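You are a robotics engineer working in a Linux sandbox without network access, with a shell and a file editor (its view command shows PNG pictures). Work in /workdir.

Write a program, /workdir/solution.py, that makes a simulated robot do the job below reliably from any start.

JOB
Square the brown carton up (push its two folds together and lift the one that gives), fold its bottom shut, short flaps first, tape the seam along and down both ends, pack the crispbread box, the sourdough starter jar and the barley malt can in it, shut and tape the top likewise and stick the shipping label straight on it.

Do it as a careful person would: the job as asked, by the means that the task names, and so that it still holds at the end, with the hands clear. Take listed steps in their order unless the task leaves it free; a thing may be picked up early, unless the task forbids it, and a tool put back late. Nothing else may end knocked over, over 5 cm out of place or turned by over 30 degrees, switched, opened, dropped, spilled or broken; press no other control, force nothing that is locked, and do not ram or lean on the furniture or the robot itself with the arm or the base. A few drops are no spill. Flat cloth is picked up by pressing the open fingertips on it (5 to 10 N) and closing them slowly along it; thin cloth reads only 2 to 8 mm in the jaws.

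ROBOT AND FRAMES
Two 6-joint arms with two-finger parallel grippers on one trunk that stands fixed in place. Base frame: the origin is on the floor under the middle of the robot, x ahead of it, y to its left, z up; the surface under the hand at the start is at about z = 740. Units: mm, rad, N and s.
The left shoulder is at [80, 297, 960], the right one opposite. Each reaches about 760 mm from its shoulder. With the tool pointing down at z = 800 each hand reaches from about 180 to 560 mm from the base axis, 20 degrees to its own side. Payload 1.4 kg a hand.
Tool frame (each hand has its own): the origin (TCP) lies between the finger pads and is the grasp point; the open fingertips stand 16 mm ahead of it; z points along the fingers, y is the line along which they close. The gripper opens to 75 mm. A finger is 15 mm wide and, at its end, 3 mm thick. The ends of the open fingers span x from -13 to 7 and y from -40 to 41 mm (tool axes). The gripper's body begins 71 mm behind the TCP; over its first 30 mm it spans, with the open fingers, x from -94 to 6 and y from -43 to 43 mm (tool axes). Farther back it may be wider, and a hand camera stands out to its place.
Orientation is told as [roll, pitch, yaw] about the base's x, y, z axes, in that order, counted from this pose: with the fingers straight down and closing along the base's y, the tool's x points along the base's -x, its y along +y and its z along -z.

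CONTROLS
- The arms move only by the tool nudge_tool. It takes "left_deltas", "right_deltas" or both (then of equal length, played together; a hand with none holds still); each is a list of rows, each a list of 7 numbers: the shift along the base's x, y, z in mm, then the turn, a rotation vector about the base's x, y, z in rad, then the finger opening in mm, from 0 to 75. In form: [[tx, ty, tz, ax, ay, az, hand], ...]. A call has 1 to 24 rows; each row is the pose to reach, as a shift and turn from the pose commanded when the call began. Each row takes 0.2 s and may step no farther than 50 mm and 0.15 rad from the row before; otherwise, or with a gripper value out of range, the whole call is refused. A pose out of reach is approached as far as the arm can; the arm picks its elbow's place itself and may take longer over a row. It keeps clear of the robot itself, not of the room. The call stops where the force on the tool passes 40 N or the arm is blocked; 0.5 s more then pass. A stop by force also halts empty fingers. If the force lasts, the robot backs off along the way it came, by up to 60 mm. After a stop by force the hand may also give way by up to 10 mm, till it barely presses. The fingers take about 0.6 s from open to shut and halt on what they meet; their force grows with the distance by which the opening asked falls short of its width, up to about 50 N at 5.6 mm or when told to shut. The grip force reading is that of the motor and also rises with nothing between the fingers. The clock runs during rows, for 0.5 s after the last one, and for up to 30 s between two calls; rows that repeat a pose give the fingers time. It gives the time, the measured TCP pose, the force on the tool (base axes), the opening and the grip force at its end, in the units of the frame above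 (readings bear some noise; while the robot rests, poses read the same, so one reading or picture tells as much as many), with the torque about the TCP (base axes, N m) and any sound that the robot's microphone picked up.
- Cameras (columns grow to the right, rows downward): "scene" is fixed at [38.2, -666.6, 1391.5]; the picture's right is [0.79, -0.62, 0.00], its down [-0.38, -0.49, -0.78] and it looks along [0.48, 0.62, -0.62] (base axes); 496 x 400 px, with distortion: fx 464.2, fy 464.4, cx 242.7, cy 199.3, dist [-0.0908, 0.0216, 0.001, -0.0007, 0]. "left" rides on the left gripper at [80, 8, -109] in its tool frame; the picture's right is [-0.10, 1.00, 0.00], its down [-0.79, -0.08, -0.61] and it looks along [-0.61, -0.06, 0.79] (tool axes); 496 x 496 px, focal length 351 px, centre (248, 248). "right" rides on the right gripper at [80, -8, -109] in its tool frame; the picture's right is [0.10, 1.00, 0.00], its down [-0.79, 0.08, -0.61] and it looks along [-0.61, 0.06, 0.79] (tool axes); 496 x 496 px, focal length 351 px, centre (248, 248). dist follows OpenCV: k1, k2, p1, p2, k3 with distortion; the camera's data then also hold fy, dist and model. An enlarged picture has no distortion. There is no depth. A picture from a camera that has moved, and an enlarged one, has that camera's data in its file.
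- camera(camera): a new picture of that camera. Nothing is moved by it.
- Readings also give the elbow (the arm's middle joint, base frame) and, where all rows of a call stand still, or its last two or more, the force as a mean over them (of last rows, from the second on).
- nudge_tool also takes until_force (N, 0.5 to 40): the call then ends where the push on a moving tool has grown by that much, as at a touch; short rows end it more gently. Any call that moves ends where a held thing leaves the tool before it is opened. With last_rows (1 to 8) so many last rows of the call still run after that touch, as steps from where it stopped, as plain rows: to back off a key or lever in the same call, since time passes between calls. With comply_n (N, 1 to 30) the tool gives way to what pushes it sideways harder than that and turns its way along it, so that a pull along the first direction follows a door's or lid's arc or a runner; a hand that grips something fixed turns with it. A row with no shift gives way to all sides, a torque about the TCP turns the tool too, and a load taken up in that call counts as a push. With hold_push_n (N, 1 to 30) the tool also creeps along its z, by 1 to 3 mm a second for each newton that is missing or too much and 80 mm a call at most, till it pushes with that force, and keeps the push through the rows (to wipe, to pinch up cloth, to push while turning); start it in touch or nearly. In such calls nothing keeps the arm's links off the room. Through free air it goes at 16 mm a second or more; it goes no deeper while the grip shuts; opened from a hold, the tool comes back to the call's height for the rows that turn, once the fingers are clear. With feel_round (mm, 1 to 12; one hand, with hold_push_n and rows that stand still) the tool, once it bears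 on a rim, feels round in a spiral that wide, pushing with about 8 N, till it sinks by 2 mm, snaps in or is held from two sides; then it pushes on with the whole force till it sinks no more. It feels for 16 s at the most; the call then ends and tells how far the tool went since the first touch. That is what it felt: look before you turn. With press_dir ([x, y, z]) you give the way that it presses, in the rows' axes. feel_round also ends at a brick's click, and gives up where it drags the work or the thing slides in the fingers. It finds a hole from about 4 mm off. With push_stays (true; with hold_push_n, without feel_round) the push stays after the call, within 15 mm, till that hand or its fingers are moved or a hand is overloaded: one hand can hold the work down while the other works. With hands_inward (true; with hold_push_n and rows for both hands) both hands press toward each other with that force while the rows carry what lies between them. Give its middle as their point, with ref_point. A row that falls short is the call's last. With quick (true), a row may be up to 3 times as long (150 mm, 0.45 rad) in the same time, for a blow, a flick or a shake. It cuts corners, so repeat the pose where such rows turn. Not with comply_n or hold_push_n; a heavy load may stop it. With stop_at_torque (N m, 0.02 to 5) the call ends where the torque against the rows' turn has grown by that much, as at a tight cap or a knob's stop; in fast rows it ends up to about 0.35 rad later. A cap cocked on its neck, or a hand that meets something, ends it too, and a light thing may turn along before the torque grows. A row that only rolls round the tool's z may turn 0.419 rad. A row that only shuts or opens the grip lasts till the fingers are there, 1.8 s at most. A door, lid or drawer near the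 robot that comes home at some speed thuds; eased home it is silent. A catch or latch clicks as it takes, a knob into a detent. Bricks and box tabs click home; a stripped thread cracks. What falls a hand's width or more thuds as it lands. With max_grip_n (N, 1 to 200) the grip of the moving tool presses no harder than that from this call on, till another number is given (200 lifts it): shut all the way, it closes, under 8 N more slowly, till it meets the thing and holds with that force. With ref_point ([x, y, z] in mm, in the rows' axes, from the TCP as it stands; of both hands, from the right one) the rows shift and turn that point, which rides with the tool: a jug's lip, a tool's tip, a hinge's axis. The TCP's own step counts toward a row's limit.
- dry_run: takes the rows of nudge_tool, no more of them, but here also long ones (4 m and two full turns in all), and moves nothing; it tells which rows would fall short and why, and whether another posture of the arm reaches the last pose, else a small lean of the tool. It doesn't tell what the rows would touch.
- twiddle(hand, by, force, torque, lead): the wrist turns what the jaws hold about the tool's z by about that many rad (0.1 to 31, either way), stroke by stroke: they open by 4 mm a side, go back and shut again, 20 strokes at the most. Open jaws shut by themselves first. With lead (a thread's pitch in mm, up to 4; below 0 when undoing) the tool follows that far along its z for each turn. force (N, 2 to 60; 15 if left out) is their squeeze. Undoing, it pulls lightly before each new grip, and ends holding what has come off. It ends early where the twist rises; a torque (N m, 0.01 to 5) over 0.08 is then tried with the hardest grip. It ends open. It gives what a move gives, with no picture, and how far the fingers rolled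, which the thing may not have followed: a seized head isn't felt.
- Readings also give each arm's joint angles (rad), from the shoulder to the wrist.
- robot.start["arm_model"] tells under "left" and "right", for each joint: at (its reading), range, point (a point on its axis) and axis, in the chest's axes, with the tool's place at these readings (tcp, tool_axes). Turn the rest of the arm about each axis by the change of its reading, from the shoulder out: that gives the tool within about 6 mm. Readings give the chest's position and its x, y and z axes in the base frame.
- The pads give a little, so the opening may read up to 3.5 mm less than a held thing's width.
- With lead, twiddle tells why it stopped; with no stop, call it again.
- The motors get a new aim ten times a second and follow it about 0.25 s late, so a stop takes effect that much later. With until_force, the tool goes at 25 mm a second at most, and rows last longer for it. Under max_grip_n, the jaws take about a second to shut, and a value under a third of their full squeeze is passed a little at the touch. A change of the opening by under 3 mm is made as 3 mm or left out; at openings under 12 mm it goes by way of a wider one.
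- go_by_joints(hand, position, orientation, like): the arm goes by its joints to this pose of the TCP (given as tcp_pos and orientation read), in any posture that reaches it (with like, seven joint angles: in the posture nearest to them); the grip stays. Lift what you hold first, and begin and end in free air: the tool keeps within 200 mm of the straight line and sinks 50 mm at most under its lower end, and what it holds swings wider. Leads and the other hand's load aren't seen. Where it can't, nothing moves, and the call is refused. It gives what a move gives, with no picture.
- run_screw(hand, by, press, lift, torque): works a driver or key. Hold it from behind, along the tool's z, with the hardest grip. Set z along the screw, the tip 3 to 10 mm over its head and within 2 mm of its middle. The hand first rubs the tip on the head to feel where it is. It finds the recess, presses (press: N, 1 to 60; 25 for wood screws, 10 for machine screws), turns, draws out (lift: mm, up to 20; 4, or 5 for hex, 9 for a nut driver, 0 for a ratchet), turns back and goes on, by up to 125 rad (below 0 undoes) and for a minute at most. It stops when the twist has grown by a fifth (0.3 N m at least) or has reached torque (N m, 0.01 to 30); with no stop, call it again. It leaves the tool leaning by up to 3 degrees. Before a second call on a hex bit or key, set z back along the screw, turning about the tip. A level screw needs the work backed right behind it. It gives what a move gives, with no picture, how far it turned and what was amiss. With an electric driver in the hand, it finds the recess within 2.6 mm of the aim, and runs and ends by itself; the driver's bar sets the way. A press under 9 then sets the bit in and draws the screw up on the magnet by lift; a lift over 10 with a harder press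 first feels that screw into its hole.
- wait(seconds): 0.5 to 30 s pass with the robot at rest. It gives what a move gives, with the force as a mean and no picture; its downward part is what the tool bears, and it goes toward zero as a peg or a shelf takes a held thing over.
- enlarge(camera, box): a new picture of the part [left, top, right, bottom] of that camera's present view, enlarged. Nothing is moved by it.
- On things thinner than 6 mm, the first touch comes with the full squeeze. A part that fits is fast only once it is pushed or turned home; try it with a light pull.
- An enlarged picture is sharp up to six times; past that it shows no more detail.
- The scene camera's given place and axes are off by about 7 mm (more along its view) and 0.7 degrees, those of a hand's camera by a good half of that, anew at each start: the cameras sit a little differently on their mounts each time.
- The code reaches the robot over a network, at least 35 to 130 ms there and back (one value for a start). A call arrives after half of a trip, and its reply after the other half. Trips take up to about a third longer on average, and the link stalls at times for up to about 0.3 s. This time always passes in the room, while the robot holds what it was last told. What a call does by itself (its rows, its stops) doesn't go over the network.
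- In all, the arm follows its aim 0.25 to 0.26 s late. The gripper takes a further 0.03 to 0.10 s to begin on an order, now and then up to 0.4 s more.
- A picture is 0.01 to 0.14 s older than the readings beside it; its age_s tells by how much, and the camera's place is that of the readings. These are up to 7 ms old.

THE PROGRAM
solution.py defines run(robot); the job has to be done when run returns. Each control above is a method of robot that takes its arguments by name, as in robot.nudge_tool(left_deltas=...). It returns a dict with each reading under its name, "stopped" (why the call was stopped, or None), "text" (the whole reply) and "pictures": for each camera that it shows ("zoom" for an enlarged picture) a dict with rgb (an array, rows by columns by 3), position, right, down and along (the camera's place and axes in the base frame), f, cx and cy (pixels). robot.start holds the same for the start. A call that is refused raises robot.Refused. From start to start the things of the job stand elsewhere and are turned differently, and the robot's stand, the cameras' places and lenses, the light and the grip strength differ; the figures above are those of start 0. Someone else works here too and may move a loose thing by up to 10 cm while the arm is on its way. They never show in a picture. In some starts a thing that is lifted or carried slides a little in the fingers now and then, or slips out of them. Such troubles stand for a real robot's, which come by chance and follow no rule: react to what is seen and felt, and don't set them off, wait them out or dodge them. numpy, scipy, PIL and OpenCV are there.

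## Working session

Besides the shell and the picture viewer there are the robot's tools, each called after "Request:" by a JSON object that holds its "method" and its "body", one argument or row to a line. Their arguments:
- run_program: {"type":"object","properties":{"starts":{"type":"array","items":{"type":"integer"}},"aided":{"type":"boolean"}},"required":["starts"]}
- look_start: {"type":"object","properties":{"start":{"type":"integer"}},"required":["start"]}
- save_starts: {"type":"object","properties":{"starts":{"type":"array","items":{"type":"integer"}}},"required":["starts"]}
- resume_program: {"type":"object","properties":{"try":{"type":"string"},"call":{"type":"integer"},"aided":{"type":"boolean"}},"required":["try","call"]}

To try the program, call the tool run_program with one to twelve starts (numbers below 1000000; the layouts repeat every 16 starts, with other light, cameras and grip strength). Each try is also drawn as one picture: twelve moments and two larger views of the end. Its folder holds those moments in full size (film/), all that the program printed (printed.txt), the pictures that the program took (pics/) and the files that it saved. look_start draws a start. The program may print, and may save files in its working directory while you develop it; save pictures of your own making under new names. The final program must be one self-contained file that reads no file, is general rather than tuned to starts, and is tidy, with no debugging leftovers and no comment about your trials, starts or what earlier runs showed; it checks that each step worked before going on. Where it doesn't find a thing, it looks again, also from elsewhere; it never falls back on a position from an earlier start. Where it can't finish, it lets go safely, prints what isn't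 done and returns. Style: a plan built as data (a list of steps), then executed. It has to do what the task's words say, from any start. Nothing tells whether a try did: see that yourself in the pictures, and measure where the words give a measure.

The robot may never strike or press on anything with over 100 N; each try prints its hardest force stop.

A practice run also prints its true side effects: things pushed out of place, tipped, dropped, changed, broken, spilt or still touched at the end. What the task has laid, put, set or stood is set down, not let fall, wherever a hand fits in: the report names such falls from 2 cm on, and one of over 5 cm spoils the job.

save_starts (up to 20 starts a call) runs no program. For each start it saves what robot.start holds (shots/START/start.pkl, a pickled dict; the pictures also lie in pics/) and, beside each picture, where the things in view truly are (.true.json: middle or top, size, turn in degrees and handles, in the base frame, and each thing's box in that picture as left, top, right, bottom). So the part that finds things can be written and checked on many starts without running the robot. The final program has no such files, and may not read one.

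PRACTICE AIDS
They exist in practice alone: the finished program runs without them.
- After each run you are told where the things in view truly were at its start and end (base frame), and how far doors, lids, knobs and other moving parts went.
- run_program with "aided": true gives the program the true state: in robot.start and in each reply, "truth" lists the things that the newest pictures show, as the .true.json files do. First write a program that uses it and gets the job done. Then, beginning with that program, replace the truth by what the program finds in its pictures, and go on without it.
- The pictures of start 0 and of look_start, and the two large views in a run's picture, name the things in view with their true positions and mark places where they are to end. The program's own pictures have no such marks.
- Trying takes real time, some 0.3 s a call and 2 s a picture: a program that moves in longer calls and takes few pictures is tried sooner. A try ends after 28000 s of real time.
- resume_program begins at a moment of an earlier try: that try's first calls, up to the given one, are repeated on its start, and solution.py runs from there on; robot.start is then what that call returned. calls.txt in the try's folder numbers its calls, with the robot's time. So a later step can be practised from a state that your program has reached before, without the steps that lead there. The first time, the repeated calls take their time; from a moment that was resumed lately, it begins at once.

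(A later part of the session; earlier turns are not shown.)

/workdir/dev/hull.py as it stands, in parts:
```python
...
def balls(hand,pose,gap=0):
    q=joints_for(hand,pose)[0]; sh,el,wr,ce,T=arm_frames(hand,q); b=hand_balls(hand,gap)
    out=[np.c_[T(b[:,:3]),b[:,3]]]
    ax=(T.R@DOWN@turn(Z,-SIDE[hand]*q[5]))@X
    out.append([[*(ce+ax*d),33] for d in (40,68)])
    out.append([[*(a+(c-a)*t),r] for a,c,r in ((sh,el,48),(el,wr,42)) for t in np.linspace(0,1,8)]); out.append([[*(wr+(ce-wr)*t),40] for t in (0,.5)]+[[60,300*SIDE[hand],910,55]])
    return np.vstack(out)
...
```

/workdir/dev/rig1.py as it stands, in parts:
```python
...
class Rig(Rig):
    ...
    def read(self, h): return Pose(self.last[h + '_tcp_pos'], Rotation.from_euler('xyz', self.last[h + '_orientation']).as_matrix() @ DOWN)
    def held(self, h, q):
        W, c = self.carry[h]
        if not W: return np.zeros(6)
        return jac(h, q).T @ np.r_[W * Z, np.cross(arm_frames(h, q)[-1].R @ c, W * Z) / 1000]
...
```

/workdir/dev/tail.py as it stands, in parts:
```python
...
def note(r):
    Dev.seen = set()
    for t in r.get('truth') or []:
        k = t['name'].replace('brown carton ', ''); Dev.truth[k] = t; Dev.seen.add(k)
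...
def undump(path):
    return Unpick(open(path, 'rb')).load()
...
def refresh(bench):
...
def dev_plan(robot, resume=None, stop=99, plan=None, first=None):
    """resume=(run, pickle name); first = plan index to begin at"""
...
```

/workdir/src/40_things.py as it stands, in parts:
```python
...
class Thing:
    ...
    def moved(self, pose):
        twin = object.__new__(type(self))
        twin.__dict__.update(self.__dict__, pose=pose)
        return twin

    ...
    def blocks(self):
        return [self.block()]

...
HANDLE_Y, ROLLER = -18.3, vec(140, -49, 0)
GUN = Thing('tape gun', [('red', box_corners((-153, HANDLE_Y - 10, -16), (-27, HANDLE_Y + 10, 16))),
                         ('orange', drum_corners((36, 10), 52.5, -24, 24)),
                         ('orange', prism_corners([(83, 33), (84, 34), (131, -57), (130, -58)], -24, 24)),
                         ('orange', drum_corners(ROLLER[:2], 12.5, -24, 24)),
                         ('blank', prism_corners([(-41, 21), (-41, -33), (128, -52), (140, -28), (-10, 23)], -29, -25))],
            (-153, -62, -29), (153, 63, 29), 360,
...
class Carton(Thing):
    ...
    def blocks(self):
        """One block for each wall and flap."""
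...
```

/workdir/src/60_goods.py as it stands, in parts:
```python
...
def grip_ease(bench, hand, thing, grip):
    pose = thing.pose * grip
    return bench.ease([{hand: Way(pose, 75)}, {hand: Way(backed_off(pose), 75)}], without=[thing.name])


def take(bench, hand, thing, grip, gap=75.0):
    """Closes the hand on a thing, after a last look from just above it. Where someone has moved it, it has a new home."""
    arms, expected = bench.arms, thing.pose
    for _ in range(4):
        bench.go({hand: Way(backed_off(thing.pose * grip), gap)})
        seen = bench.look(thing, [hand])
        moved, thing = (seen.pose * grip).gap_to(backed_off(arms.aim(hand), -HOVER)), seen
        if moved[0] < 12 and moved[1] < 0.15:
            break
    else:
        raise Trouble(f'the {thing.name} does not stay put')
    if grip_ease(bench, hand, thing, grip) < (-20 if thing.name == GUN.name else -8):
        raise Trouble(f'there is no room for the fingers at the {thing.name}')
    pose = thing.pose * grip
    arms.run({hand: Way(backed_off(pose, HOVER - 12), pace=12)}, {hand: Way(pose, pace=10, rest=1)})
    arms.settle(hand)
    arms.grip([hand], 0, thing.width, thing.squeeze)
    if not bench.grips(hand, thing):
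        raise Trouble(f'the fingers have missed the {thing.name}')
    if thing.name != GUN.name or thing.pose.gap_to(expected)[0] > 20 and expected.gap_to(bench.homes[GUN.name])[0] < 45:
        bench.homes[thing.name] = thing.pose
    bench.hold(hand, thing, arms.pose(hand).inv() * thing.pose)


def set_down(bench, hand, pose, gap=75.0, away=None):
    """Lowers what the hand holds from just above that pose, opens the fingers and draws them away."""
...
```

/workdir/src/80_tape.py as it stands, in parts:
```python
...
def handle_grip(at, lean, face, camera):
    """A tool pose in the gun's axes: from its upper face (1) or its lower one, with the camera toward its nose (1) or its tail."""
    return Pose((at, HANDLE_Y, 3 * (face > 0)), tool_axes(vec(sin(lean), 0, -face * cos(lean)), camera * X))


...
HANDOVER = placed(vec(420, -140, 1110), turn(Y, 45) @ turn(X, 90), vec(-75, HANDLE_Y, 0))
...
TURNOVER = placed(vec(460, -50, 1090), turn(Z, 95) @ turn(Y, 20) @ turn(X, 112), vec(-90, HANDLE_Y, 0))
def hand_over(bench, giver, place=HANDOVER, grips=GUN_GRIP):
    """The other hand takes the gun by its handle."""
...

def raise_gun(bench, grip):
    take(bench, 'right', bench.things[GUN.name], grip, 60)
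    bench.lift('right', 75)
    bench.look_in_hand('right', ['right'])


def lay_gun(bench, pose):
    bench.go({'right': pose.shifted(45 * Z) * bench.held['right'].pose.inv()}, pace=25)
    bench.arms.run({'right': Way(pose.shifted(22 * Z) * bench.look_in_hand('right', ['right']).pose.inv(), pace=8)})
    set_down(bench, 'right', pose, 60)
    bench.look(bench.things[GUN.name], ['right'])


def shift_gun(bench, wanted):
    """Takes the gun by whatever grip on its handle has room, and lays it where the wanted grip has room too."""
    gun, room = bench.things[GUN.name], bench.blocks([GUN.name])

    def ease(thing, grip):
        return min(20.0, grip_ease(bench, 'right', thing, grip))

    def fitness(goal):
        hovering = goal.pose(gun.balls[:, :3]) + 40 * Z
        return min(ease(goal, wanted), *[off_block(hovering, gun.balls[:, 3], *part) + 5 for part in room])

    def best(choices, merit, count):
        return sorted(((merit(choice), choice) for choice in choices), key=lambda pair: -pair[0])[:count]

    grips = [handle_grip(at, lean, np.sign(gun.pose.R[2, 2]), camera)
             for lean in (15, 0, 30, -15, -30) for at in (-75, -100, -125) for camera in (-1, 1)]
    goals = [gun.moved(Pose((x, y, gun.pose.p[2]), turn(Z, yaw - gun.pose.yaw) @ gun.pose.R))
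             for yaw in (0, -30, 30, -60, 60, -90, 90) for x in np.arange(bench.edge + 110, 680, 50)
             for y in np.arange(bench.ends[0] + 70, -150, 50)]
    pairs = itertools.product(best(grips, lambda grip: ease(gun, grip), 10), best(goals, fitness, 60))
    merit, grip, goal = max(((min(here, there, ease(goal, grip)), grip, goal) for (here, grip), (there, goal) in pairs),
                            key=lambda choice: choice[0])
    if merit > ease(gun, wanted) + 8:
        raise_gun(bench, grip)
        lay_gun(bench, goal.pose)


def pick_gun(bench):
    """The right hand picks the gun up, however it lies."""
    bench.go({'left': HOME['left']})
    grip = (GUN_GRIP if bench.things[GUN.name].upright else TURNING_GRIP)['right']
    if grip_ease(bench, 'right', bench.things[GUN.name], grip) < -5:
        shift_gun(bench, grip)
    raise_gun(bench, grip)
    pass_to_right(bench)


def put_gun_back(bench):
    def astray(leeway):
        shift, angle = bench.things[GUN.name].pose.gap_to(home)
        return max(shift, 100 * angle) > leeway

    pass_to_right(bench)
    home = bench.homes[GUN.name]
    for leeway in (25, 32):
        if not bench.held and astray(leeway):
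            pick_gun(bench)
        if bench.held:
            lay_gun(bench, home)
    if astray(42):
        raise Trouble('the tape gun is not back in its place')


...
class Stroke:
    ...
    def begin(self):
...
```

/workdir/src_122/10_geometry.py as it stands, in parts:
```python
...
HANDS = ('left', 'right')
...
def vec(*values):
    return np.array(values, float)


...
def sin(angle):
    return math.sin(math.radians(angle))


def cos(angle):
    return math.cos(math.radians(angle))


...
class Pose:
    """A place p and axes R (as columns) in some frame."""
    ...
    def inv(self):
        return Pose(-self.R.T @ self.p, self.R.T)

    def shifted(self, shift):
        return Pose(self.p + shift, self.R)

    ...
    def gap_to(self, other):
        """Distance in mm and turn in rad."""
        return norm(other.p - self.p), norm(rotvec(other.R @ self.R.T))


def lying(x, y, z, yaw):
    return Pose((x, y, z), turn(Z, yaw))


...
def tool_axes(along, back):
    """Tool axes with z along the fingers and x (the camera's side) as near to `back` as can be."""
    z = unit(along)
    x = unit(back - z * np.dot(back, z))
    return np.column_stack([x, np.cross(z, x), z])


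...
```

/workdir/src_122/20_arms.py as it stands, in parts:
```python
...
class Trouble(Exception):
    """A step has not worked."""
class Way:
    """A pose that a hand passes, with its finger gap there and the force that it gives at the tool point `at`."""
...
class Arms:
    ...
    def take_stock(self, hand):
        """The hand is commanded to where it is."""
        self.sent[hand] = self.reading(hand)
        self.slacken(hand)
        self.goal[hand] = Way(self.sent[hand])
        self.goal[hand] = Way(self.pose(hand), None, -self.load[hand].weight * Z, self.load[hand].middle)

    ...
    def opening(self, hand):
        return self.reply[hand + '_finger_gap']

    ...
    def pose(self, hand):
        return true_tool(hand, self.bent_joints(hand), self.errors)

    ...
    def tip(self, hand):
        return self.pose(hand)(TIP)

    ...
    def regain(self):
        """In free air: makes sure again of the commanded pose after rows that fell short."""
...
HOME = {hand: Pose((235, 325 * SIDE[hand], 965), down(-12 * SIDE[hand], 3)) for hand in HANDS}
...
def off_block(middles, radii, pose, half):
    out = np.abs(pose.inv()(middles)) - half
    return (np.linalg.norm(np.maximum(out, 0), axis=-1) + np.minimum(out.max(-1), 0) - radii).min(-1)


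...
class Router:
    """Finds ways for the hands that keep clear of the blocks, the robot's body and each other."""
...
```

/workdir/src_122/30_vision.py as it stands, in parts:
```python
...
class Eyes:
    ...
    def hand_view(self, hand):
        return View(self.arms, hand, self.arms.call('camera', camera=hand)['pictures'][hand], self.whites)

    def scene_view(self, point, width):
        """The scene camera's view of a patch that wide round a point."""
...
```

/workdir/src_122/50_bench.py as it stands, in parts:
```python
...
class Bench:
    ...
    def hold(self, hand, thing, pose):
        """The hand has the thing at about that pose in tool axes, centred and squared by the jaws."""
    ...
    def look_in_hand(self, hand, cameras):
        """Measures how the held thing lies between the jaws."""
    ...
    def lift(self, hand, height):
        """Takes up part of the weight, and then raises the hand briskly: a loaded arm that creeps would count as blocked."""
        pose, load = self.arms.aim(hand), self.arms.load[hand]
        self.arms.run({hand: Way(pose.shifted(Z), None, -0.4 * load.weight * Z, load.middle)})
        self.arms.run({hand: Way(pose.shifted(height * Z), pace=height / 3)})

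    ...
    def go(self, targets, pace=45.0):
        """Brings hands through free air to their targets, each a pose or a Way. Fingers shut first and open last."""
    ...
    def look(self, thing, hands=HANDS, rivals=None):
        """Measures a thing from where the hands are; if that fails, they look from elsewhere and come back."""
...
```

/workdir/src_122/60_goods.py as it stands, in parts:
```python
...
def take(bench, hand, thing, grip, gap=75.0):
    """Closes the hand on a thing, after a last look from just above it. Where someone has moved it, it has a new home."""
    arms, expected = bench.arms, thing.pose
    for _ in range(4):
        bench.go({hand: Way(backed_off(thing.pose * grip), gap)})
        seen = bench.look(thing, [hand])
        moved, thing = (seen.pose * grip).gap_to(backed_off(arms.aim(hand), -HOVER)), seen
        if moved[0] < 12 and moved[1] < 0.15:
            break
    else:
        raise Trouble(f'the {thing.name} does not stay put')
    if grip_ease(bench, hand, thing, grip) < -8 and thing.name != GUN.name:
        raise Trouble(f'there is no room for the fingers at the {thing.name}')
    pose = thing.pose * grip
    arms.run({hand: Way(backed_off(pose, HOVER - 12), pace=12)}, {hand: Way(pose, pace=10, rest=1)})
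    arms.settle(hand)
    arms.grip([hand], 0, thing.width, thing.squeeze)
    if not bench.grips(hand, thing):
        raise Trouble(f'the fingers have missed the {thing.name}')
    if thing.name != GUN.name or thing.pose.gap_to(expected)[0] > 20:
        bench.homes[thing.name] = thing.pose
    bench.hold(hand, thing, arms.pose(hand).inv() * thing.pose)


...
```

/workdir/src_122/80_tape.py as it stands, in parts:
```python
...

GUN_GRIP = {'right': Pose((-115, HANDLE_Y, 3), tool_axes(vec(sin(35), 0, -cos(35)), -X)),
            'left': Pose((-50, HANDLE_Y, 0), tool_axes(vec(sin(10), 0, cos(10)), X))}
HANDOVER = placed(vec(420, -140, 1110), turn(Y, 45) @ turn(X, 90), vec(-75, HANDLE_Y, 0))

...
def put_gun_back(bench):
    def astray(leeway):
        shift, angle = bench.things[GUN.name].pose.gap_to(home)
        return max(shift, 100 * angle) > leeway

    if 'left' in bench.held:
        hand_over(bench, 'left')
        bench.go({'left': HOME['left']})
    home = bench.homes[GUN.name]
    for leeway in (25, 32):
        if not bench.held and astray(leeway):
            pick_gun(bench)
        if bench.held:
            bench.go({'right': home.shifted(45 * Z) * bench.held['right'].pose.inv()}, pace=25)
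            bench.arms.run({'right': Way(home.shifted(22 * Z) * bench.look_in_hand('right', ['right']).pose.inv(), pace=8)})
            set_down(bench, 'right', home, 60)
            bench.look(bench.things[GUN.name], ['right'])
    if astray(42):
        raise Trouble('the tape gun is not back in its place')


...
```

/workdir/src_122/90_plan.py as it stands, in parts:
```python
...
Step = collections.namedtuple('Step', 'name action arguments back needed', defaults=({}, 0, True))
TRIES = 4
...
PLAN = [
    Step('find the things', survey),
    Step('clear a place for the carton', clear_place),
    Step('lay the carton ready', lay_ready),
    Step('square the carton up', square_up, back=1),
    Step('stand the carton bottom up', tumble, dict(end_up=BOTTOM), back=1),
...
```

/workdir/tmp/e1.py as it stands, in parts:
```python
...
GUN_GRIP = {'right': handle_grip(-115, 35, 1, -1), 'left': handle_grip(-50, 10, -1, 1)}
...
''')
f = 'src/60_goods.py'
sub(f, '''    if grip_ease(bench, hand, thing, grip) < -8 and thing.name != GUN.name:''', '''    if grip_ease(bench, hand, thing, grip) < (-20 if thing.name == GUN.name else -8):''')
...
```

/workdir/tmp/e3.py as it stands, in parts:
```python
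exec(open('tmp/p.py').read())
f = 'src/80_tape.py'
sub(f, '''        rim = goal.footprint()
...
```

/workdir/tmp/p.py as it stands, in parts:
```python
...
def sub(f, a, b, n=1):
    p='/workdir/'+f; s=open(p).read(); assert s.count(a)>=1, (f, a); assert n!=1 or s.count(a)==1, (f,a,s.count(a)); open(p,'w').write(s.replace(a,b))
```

```bash
cd /workdir; cp dev/exp.py dev/exp_drop.py; cat > dev/exp.py <<'EOF'
def probe(b):
    a = b.arms; a.reply = Dev.robot.start; gun = b.things.pop(GUN.name)
    for h in HANDS: a.gap[h] = 0.0 if h == 'right' else 60.0; a.take_stock(h)
    b.hold('right', gun, GUN_GRIP['right'].inv()); a.take_stock('right')
    def tell_grip():
        v = b.eyes.hand_view('right'); b.eyes.scene_view(a.tip('right'), 500); t = Dev.truth['red tape gun']
        print('GRIP tcp', f1(a.pose('right').p), 'gun in tool', f1(a.pose('right').inv()(vec(*t['centre']))), 'nominal', f1(GUN_GRIP['right'].inv().p), 'gap', a.opening('right'), 'force', a.reply['right_gripper_force'], {k: x for k, x in t.items() if k not in ('name', 'box', 'size')}, 'red tape gun' in Dev.seen)
        cv2.imwrite(f'snap{Dev.n:03d}.jpg', (v.rgb - 4).clip(0, 255).astype(np.uint8)[:, :, ::-1])
    tell_grip(); b.look_in_hand('right', ['right'])
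    a.adrift.update(HANDS); a.regain()
    tool = b.homes[GUN.name].shifted(45 * Z) * b.held['right'].pose.inv()
    stages = Router(a, b.blocks()).stages({'right': tool}, 25); print(len(stages), 'stages')
    for i in range(0, len(stages), 2):
        a.run(*stages[i:i + 2]); tell_grip()
def run(robot):
    global TRIES; TRIES = 1
    begin(robot); b, Dev.n, Dev.truth = undump('/workdir/runs/107_start108/step10.pkl'); Dev.arms = b.arms; refresh(b); note(robot.start); Dev.sheets = False
    try: probe(b)
    except Trouble as e: print('TROUBLE', e)
EOF
dev/build
```

```text
2845 lines
```

Request:
{"method": "resume_program", "body": {
  "try": "106_start108",
  "call": 282,
  "aided": true
}}

```text
start 108: the program ran to its end; ended at 487 s after 2 calls; force stops 0; side effects: none; picture: runs/125_start108/film.png
truly, at the start (base frame, mm): crispbread box middle [448.0, 308.0, 773.0], turned -41.0 degrees; brown carton inside top [501.0, 40.0, 818.0], turned -156.0 degrees; sourdough starter jar middle [349.0, -284.0, 776.0], turned -136.0 degrees; barley malt can middle [321.0, -429.0, 775.0], turned 161.0 degrees; shipping label middle [580.0, 315.0, 815.0], turned -95.0 degrees; brown carton right wall middle [349.0, -75.0, 744.0], turned to 2.0 degrees (shut 90.0, open 0.0); brown carton back wall middle [382.0, -61.0, 751.0], turned to 178.0 degrees (shut 90.0, open 0.0); brown carton right top flap middle [384.0, -153.0, 744.0], turned to -0.0 degrees (shut 90.0, open 0.0); brown carton back top flap middle [417.0, -142.0, 751.0], turned to 0.0 degrees (shut 90.0, open 0.0); brown carton right bottom flap middle [316.0, 3.0, 744.0], turned to -0.0 degrees (shut 90.0, open 0.0); brown carton back bottom flap middle [346.0, 21.0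, 751.0], turned to 0.0 degrees (shut 90.0, open 0.0); brown carton front bottom flap middle [484.0, 81.0, 742.0], turned to 0.0 degrees (shut 90.0, open 0.0); brown carton front top flap middle [555.0, -82.0, 742.0], turned to 0.0 degrees (shut 90.0, open 0.0); brown carton left bottom flap middle [517.0, 91.0, 748.0], turned to 0.0 degrees (shut 90.0, open 0.0); brown carton left wall middle [551.0, 13.0, 748.0], turned to 2.0 degrees (shut 90.0, open 0.0); brown carton left top flap middle [585.0, -65.0, 748.0], turned to 0.0 degrees (shut 90.0, open 0.0)
truly, at the end (base frame, mm): brown carton middle [411.0, 97.0, 866.0], turned -149.0 degrees; crispbread box middle [403.0, 340.0, 773.0], turned 6.0 degrees; brown carton inside top [450.0, 32.0, 911.0], turned -149.0 degrees; sourdough starter jar middle [291.0, -310.0, 776.0], turned -136.0 degrees; barley malt can middle [290.0, -429.0, 775.0], turned 161.0 degrees; shipping label middle [580.0, 315.0, 815.0], turned -95.0 degrees; bakery door lever middle [139.0, 536.0, 1021.0], turned to -0.0 degrees (shut 0.0, open 40.0); brown carton front bottom flap middle [431.0, 65.0, 917.0], turned to 90.4 degrees (shut 90.0, open 0.0); brown carton front top flap middle [412.0, 97.0, 778.0], turned to 1.4 degrees (shut 90.0, open 0.0); brown carton right bottom flap middle [385.0, -9.0, 910.0], turned to 94.8 degrees (shut 90.0, open 0.0); brown carton back wall middle [484.0, -38.0, 866.0], turned to 92.6 degrees (shut 90.0, open 0.0); brown carton left bottom flap middle [510.0, 69.0, 910.0], turned to 95.2 degrees (shut 90.0, open 0.0); brown carton right wall middle [352.0, -28.0, 866.0], turned to 87.4 degrees (shut 90.0, open 0.0); brown carton back bottom flap middle [465.0, -5.0, 917.0], turned to 90.4 degrees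 (shut 90.0, open 0.0); red tape gun middle [738.0, -263.0, 767.0], turned -42.0 degrees; brown carton left wall middle [544.0, 87.0, 866.0], turned to 87.4 degrees (shut 90.0, open 0.0)
truly, parts that move: brown carton right wall turns from 90 (shut) to 0 (open) degrees: 2 at the start, 2 to 135 on the way, 87.4 at the end; brown carton back wall turns from 90 (shut) to 0 (open) degrees: 178 at the start, 45 to 178 on the way, 92.6 at the end; brown carton right top flap turns from 90 (shut) to 0 (open) degrees: -0 at the start, -0.1 to -0 on the way, -0 at the end; brown carton back top flap turns from 90 (shut) to 0 (open) degrees: 0 at the start, -0.1 to 4.6 on the way, 0.7 at the end; brown carton right bottom flap turns from 90 (shut) to 0 (open) degrees: -0 at the start, -0.1 to 172 on the way, 94.8 at the end; brown carton back bottom flap turns from 90 (shut) to 0 (open) degrees: 0 at the start, -1.5 to 90.5 on the way, 90.4 at the end; brown carton front bottom flap turns from 90 (shut) to 0 (open) degrees: 0 at the start, -1.5 to 90.5 on the way, 90.4 at the end; brown carton front top flap turns from 90 (shut) to 0 (open) degrees: 0 at the start, -2.3 to 2 on the way, 1.4 at the end
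```

```bash
cd /workdir; cp solution_122.py solution.py; cat runs/125_start108/log.txt runs/125_start108/printed.txt | cut -c1-300; tail -8 runs/125_start108/calls.txt; ls runs/125_start108 runs/125_start108/pics | tr '\n' ' '; sed -n 276,286p runs/106_start108/calls.txt; head -3 runs/106_start108/calls.txt
```

```text
GRIP tcp [481.0 -377.1 1047.9] gun in tool [129.4 -18.1 375.4] nominal [-92.5 18.3 68.4] gap 0.0 force 39.5 {'centre': [738.0, -263.0, 767.0], 'yaw': -42.0, 'tilt': 176, 'foot_top_z': [727.0, 808.0], 'handles': [[681.0, -188.0, 761.0]]} True
TROUBLE the tape gun has left the fingers
277 475.6 s nudge_tool
278 477.9 s nudge_tool
279 482.8 s nudge_tool
280 483.8 s nudge_tool
281 485.2 s nudge_tool
282 486.2 s nudge_tool
283 486.4 s camera
284 486.5 s enlarge
runs/125_start108: calls.txt film film.png log.txt pics printed.txt snap319.jpg solution.py  runs/125_start108/pics: 325_right.json 325_right.png 326_zoom.json 326_zoom.png 276 470.0 s nudge_tool
277 475.6 s nudge_tool
278 477.9 s nudge_tool
279 482.8 s nudge_tool
280 483.8 s nudge_tool
281 485.2 s nudge_tool
282 486.2 s nudge_tool
283 488.3 s nudge_tool
284 489.2 s go_by_joints
285 490.0 s go_by_joints
286 495.6 s nudge_tool
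1 2.8 s nudge_tool
2 3.1 s camera
3 3.2 s camera
```

```bash
cd /workdir; sed -n 268,279p runs/106_start108/calls.txt | tr '\n' ';'; sed -n 472,486p runs/123_start161/calls.txt | tr '\n' ';'; dev/build
```

```text
268 459.9 s camera;269 460.0 s enlarge;270 462.8 s nudge_tool;271 464.5 s nudge_tool;272 465.3 s nudge_tool;273 466.1 s nudge_tool;274 466.9 s nudge_tool;275 468.3 s nudge_tool;276 470.0 s nudge_tool;277 475.6 s nudge_tool;278 477.9 s nudge_tool;279 482.8 s nudge_tool;472 842.6 s nudge_tool;473 843.4 s nudge_tool;474 844.2 s nudge_tool;475 845.5 s nudge_tool;476 847.1 s nudge_tool;477 852.6 s nudge_tool;478 854.8 s nudge_tool;479 860.6 s nudge_tool;480 862.5 s nudge_tool;481 863.4 s nudge_tool;482 864.8 s nudge_tool;483 865.8 s nudge_tool;484 868.0 s nudge_tool;485 869.0 s go_by_joints;486 869.7 s go_by_joints;2845 lines
```

Request:
{"method": "resume_program", "body": {
  "try": "106_start108",
  "call": 278,
  "aided": true
}}

```text
start 108: the program ran to its end; ended at 488 s after 16 calls; force stops 0; side effects: none; picture: runs/126_start108/film.png
truly, at the start (base frame, mm): crispbread box middle [448.0, 308.0, 773.0], turned -41.0 degrees; brown carton inside top [501.0, 40.0, 818.0], turned -156.0 degrees; sourdough starter jar middle [349.0, -284.0, 776.0], turned -136.0 degrees; barley malt can middle [321.0, -429.0, 775.0], turned 161.0 degrees; shipping label middle [580.0, 315.0, 815.0], turned -95.0 degrees; brown carton right wall middle [349.0, -75.0, 744.0], turned to 2.0 degrees (shut 90.0, open 0.0); brown carton back wall middle [382.0, -61.0, 751.0], turned to 178.0 degrees (shut 90.0, open 0.0); brown carton right top flap middle [384.0, -153.0, 744.0], turned to -0.0 degrees (shut 90.0, open 0.0); brown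 carton back top flap middle [417.0, -142.0, 751.0], turned to 0.0 degrees (shut 90.0, open 0.0); brown carton right bottom flap middle [316.0, 3.0, 744.0], turned to -0.0 degrees (shut 90.0, open 0.0); brown carton back bottom flap middle [346.0, 21.0, 751.0], turned to 0.0 degrees (shut 90.0, open 0.0); brown carton front bottom flap middle [484.0, 81.0, 742.0], turned to 0.0 degrees (shut 90.0, open 0.0); brown carton front top flap middle [555.0, -82.0, 742.0], turned to 0.0 degrees (shut 90.0, open 0.0); brown carton left bottom flap middle [517.0, 91.0, 748.0], turned to 0.0 degrees (shut 90.0, open 0.0); brown carton left wall middle [551.0, 13.0, 748.0], turned to 2.0 degrees (shut 90.0, open 0.0); brown carton left top flap middle [585.0, -65.0, 748.0], turned to 0.0 degrees (shut 90.0, open 0.0)
truly, at the end (base frame, mm): brown carton middle [411.0, 97.0, 866.0], turned -149.0 degrees; crispbread box middle [403.0, 340.0, 773.0], turned 6.0 degrees; brown carton inside top [450.0, 32.0, 911.0], turned -149.0 degrees; sourdough starter jar middle [291.0, -310.0, 776.0], turned -136.0 degrees; barley malt can middle [290.0, -429.0, 775.0], turned 161.0 degrees; shipping label middle [580.0, 315.0, 815.0], turned -95.0 degrees; bakery door lever middle [139.0, 536.0, 1021.0], turned to -0.0 degrees (shut 0.0, open 40.0); brown carton front bottom flap middle [431.0, 65.0, 917.0], turned to 90.4 degrees (shut 90.0, open 0.0); brown carton front top flap middle [412.0, 97.0, 778.0], turned to 1.4 degrees (shut 90.0, open 0.0); brown carton right bottom flap middle [385.0, -9.0, 910.0], turned to 94.8 degrees (shut 90.0, open 0.0); brown carton left bottom flap middle [510.0, 69.0, 910.0], turned to 95.2 degrees (shut 90.0, open 0.0); red tape gun middle [705.0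, -322.0, 768.0], turned -63.0 degrees; brown carton right wall middle [352.0, -28.0, 866.0], turned to 87.4 degrees (shut 90.0, open 0.0); brown carton back wall middle [484.0, -38.0, 866.0], turned to 92.6 degrees (shut 90.0, open 0.0); brown carton left wall middle [544.0, 87.0, 866.0], turned to 87.4 degrees (shut 90.0, open 0.0); brown carton back bottom flap middle [465.0, -5.0, 917.0], turned to 90.4 degrees (shut 90.0, open 0.0)
truly, parts that move: brown carton right wall turns from 90 (shut) to 0 (open) degrees: 2 at the start, 2 to 135 on the way, 87.4 at the end; brown carton back wall turns from 90 (shut) to 0 (open) degrees: 178 at the start, 45 to 178 on the way, 92.6 at the end; brown carton right top flap turns from 90 (shut) to 0 (open) degrees: -0 at the start, -0.1 to -0 on the way, -0 at the end; brown carton back top flap turns from 90 (shut) to 0 (open) degrees: 0 at the start, -0.1 to 4.6 on the way, 0.7 at the end; brown carton right bottom flap turns from 90 (shut) to 0 (open) degrees: -0 at the start, -0.1 to 172 on the way, 94.8 at the end; brown carton back bottom flap turns from 90 (shut) to 0 (open) degrees: 0 at the start, -1.5 to 90.5 on the way, 90.4 at the end; brown carton front bottom flap turns from 90 (shut) to 0 (open) degrees: 0 at the start, -1.5 to 90.5 on the way, 90.4 at the end; brown carton front top flap turns from 90 (shut) to 0 (open) degrees: 0 at the start, -2.3 to 2 on the way, 1.4 at the end
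```

```bash
cd /workdir; cp solution_122.py solution.py; cat runs/126_start108/log.txt runs/126_start108/printed.txt | sed -E "s/'foot_top_z'.*\]\], //" | cut -c1-330; rm -f tmp/a.png; python3 - <<'EOF'
import cv2, glob, numpy as np
fs = sorted(glob.glob('/workdir/runs/126_start108/snap*.jpg')); print(len(fs))
ims = [cv2.imread(f) for f in fs][:3]
cv2.imwrite('/workdir/tmp/a.png', np.hstack(ims))
EOF
```

```text
GRIP tcp [394.9 -136.0 1138.1] gun in tool [-93.9 16.0 62.6] nominal [-92.5 18.3 68.4] gap 21.8 force 54.1 {'centre': [487.0, -139.0, 1071.0], 'yaw': 0.0, 'tilt': 90, 'foot_top_z': [919.0, 1223.0], 'handles': [[408.0, -139.0, 1124.0]]} True
   fits [np.float64(0.71), np.float64(0.36), np.float64(0.65), 0, np.float64(0.38), np.float64(0.55)]
[321] in right tape gun [486.7 -142.9 1074.5] yaw 1.8 | err [-0.3 -3.9 3.5] yaw 0.0 tilt 90 my tilt 90.7 grip at [-110.0 -18.3 -9.6] change [-1.6 -0.0 -10.6] [-0.0 1.6 -0.0] m=0.71 doubt [2.3 1.2 0.3] gap 21.8
16 stages
[324]  r tip=[437.3 -184.5 1102.5] e=[1.5 0.7 0.1] eR=[0.5 1.0 -0.2] F=[-0.9 -0.1 -1.6] gap=21.8
GRIP tcp [426.4 -192.9 1111.3] gun in tool [-92.5 18.4 63.5] nominal [-92.5 18.3 68.4] gap 21.8 force 53.4 {'centre': [526.0, -219.0, 1063.0], 'yaw': -16.0, 'tilt': 79, 'foot_top_z': [922.0, 1204.0], 'handles': [[441.0, -199.0, 1101.0]]} True
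[327]  r tip=[457.7 -255.9 1081.5] e=[0.4 -0.5 3.0] eR=[0.3 0.3 -0.2] F=[-0.6 -0.2 0.2] gap=21.8
GRIP tcp [444.9 -260.7 1090.2] gun in tool [-93.6 17.2 63.6] nominal [-92.5 18.3 68.4] gap 21.8 force 54.3 {'centre': [545.0, -309.0, 1063.0], 'yaw': -28.0, 'tilt': 67, 'foot_top_z': [943.0, 1184.0], 'handles': [[460.0, -271.0, 1083.0]]} True
[330]  r tip=[464.0 -333.2 1059.5] e=[-0.7 -0.0 2.8] eR=[0.6 0.1 -0.3] F=[0.4 0.2 1.0] gap=21.8
GRIP tcp [450.2 -334.2 1068.2] gun in tool [-93.6 17.0 63.6] nominal [-92.5 18.3 68.4] gap 21.8 force 54.0 {'centre': [545.0, -398.0, 1061.0], 'yaw': -38.0, 'tilt': 55, 'foot_top_z': [966.0, 1155.0], 'handles': [[464.0, -348.0, 1064.0]]} True
  [333] >> heard: thud
  [333] >> stopped in row 4 (right hand): the held thing left the tool; the commanded pose is now the measured one
[333]  r tip=[491.7 -379.6 1057.5] e=[0.8 -0.2 2.3] eR=[-0.3 -0.5 0.1] F=[-0.3 -0.1 3.0] gap=0.0
TROUBLE stopped in row 4 (right hand): the held thing left the tool
4
```

View /workdir/tmp/a.png

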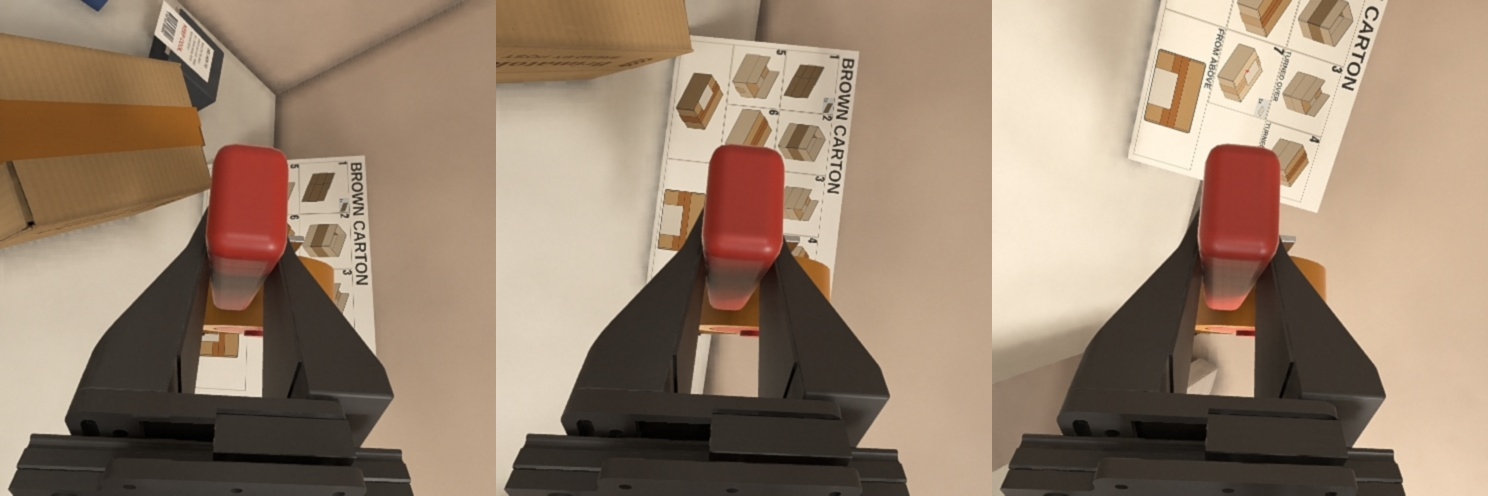

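```bash
cd /workdir; for f in runs/{107,112,121}_start*/log.txt; do echo -n "$(echo $f | cut -d/ -f2) "; grep -E "in right tape gun|^== step (7|9|17|19) " $f | sed -E 's/^== step ([0-9]+).*/S\1/; s/.*grip at \[([-0-9.]+) [-0-9.]+ ([-0-9.]+)\] change \[[^]]*\] \[[-0-9.]+ ([-0-9.]+) [-0-9.]+\].*gap ([0-9.]+)/(\1 \2 r\3 g\4)/' | tr '\n' ' ' | sed -E 's/S7[^S]*//; s/S17[^S]*//'; echo; done | cut -c1-200
```

```text
107_start101 S9 (-115.4 3.3 r2.3 g21.8) S19 (-121.1 5.9 r1.7 g21.8) 
107_start104 S9 (-117.7 2.9 r-0.0 g21.9) S19 (-115.1 2.7 r-0.2 g21.9) 
107_start105 S9 (-113.7 3.1 r-0.6 g21.8) S19 (-113.1 1.6 r-0.7 g21.8) 
107_start106 S9 (-124.6 3.4 r0.4 g21.8) S19 (-118.7 2.5 r0.1 g21.8) 
107_start108 S7 (-108.5 5.0 r3.0 g21.8) (-114.5 5.5 r-0.8 g21.8) S9 (-120.3 2.3 r1.5 g21.8) S19 (-115.9 3.5 r1.5 g21.8) 
107_start109 
107_start110 S9 (-115.2 4.4 r0.1 g21.8) S19 (-112.9 2.6 r0.2 g21.8) 
107_start111 S9 (-110.1 -0.4 r-0.2 g21.8) S19 (-122.6 5.8 r1.8 g21.8) 
107_start97 S9 (-120.0 8.8 r1.4 g21.9) S19 (-122.0 10.4 r1.2 g21.9) 
107_start98 S9 (-117.8 -6.1 r4.7 g21.8) S19 (-107.4 -0.2 r-1.1 g21.8) 
112_start112 S9 (-118.4 5.9 r7.0 g21.9) S19 (-110.9 5.6 r3.4 g21.8) 
112_start113 
112_start114 S9 (-117.4 2.3 r4.0 g21.7) S19 (-115.3 2.2 r4.1 g21.7) 
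112_start115 S9 (-116.9 3.1 r2.5 g21.8) S19 (-109.4 -1.4 r-2.0 g21.8) 
112_start116 S9 (-111.1 0.6 r3.8 g22.0) S19 (-111.7 2.1 r3.5 g22.0) 
112_start117 S9 (-113.8 -0.6 r3.1 g22.0) S19 (-110.0 2.3 r-0.2 g22.0) 
112_start118 S9 (-117.9 8.4 r1.6 g21.8) S19 (-119.9 6.3 r1.4 g21.8) 
112_start119 S9 (-115.5 2.1 r1.8 g21.8) S19 (-114.4 0.7 r-0.6 g21.8) 
112_start124 S9 (-115.1 2.5 r0.4 g21.8) S19 (-117.3 3.0 r0.2 g21.8) 
112_start125 S9 (-117.3 5.9 r2.0 g21.8) S19 (-119.1 7.0 r1.9 g21.8) 
121_start119 S9 (-115.5 4.4 r2.0 g21.8) S19 (-116.9 4.0 r1.6 g21.8) 
121_start120 S9 (-113.1 -0.2 r0.7 g21.7) S19 (-114.8 0.2 r1.2 g21.7) 
121_start121 S9 (-118.6 1.9 r1.9 g21.8) S19 (-119.8 6.2 r1.6 g21.8) 
121_start122 S9 (-118.4 3.6 r1.5 g21.8) S19 (-113.3 0.3 r-0.8 g21.8) 
121_start123 S9 (-112.4 0.0 r0.5 g21.7) S19 (-111.7 0.9 r-0.6 g21.7) 
121_start126 S9 (-113.3 6.2 r-0.3 g21.8) S19 (-115.2 4.3 r-0.5 g21.8) 
121_start127 S9 (-115.2 3.7 r-0.4 g21.8) S19 (-118.0 4.7 r-1.6 g21.8) 
121_start129 S9 (-114.9 4.1 r2.6 g21.9) S19 (-116.2 4.4 r3.6 g21.9) 
121_start130 S9 (-119.0 6.4 r2.6 g21.9) S19 (-116.9 5.1 r2.0 g21.9) 
121_start135 S9 (-114.5 4.6 r-0.2 g21.8) S19 (-113.5 2.5 r-0.1 g21.8) 
```

```bash
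cd /workdir; cp -r src src_124; cp src_122/*.py src/; cat > tmp/e4.py <<'EOF'
exec(open('tmp/p.py').read())
f = 'src/80_tape.py'
sub(f, '''GUN_GRIP = {'right': Pose((-115, HANDLE_Y, 3), tool_axes(vec(sin(35), 0, -cos(35)), -X)),
            'left': Pose((-50, HANDLE_Y, 0), tool_axes(vec(sin(10), 0, cos(10)), X))}
''', '''def handle_grip(at, lean, camera):
    """A tool pose, in the gun's axes, that takes the handle from above, with the camera toward the nose (1) or the tail."""
    return Pose((at, HANDLE_Y, 3), tool_axes(vec(sin(lean), 0, -cos(lean)), camera * X))


GUN_GRIP = {'right': handle_grip(-115, 35, -1), 'left': Pose((-50, HANDLE_Y, 0), tool_axes(vec(sin(10), 0, cos(10)), X))}
''')
sub(f, '''def pick_gun(bench):
    bench.go({'left': HOME['left']})
    take(bench, 'right', bench.things[GUN.name], GUN_GRIP['right'], 60)
    bench.lift('right', 75)
    bench.look_in_hand('right', ['right'])
''', '''def raise_gun(bench, grip):
    take(bench, 'right', bench.things[GUN.name], grip, 60)
    bench.lift('right', 75)
    bench.look_in_hand('right', ['right'])


def lay_gun(bench, pose):
    bench.go({'right': pose.shifted(45 * Z) * bench.held['right'].pose.inv()}, pace=25)
    bench.arms.run({'right': Way(pose.shifted(22 * Z) * bench.look_in_hand('right', ['right']).pose.inv(), pace=8)})
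    set_down(bench, 'right', pose, 60)
    bench.look(bench.things[GUN.name], ['right'])


def shift_gun(bench):
    """Where the usual grip has no room, another one takes the gun to a place where it has."""
    gun, room = bench.things[GUN.name], bench.blocks([GUN.name])

    def ease(thing, grip=GUN_GRIP['right']):
        return min(20.0, grip_ease(bench, 'right', thing, grip))

    def fitness(goal):
        hovering = goal.pose(gun.balls[:, :3]) + 40 * Z
        return min(ease(goal), *[off_block(hovering, gun.balls[:, 3], *part) + 5 for part in room])

    def best(choices, merit, count):
        return sorted(((merit(choice), choice) for choice in choices), key=lambda pair: -pair[0])[:count]

    if ease(gun) > -12:
        return
    grips = [handle_grip(*values) for values in itertools.product((-75, -100, -125), (15, 0, 30, -15, -30), (-1, 1))]
    goals = [gun.moved(lying(x, y, gun.pose.p[2], yaw)) for yaw in (0, -30, 30, -60, 60)
             for x in np.arange(bench.edge + 110, 680, 50) for y in np.arange(bench.ends[0] + 70, -150, 50)]
    pairs = itertools.product(best(grips, lambda grip: ease(gun, grip), 10), best(goals, fitness, 60))
    merit, grip, goal = max(((min(here, there, ease(goal, grip)), grip, goal) for (here, grip), (there, goal) in pairs),
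                            key=lambda choice: choice[0])
    if merit > ease(gun) + 10:
        raise_gun(bench, grip)
        lay_gun(bench, goal.pose)


def pick_gun(bench):
    bench.go({'left': HOME['left']})
    shift_gun(bench)
    raise_gun(bench, GUN_GRIP['right'])
''')
sub(f, '''            bench.go({'right': home.shifted(45 * Z) * bench.held['right'].pose.inv()}, pace=25)
            bench.arms.run({'right': Way(home.shifted(22 * Z) * bench.look_in_hand('right', ['right']).pose.inv(), pace=8)})
            set_down(bench, 'right', home, 60)
            bench.look(bench.things[GUN.name], ['right'])
''', '''            lay_gun(bench, home)
''')
f = 'src/60_goods.py'
sub(f, '''    if thing.name != GUN.name or thing.pose.gap_to(expected)[0] > 20:
''', '''    if thing.name != GUN.name or thing.pose.gap_to(expected)[0] > 20 and expected.gap_to(bench.homes[GUN.name])[0] < 45:
''')
EOF
python3 tmp/e4.py; diff -r src_122 src | grep -c '^[<>]'
python3 - <<'EOF'
s = open('/workdir/dev/exp_drop.py').read()
a, b = s.index('def flip'), s.index('_retrieve =')
s = s[:a] + '''def misplacing(wanted):
    def misplace(bench):
        gun = bench.things[GUN.name]; room = bench.blocks([GUN.name]); best = None
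        grips = [handle_grip(*v) for v in itertools.product((-75, -100, -125), (15, 0, 30), (-1,))]
        grips = [(grip_ease(bench, 'right', gun, g), g) for g in grips]
        for yaw, x, y in itertools.product(wanted, np.arange(bench.edge + 60, 620, 40), range(-420, -100, 40)):
            goal = gun.moved(lying(x, y, gun.pose.p[2], yaw))
            if grip_ease(bench, 'right', goal, GUN_GRIP['right']) > -22: continue
            free = min(off_block(goal.pose(gun.balls[:, :3]) + 40 * Z, gun.balls[:, 3], *p) + 5 for p in room)
            if best and free < best[0]: continue
            for e, g in grips:
                m = min(e, free, grip_ease(bench, 'right', goal, g))
                if not best or m > best[0]: best = m, g, goal
        print('MISPLACE', best and round(best[0]))
        if not best or best[0] < -3: return
        bench.go({'left': HOME['left']}); raise_gun(bench, best[1]); lay_gun(bench, best[2].pose); gun_truth(bench, 'misplaced')
        bench.things.pop(GUN.name); bench.lost[GUN.name] = best[2].pose.p
        raise Trouble('misplaced')
    return once(misplace)
''' + s[b:]
s = s.replace("def hand_over(bench, giver, place=HANDOVER, grips=GUN_GRIP): print('HANDOVER', giver, place is TURNOVER); _hand(bench, giver, place, grips)\n", '')
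s = s[:s.index('def run(robot)')] + '''def run(robot):
    dev_plan(robot, plan=PLAN[:2] + [Step('mis', misplacing((25, 5))), *BACK, Step('mis', misplacing((-90, -70, 70))), *BACK])
'''
open('/workdir/dev/exp.py', 'w').write(s)
EOF
dev/build
```

```text
60
2860 lines
```

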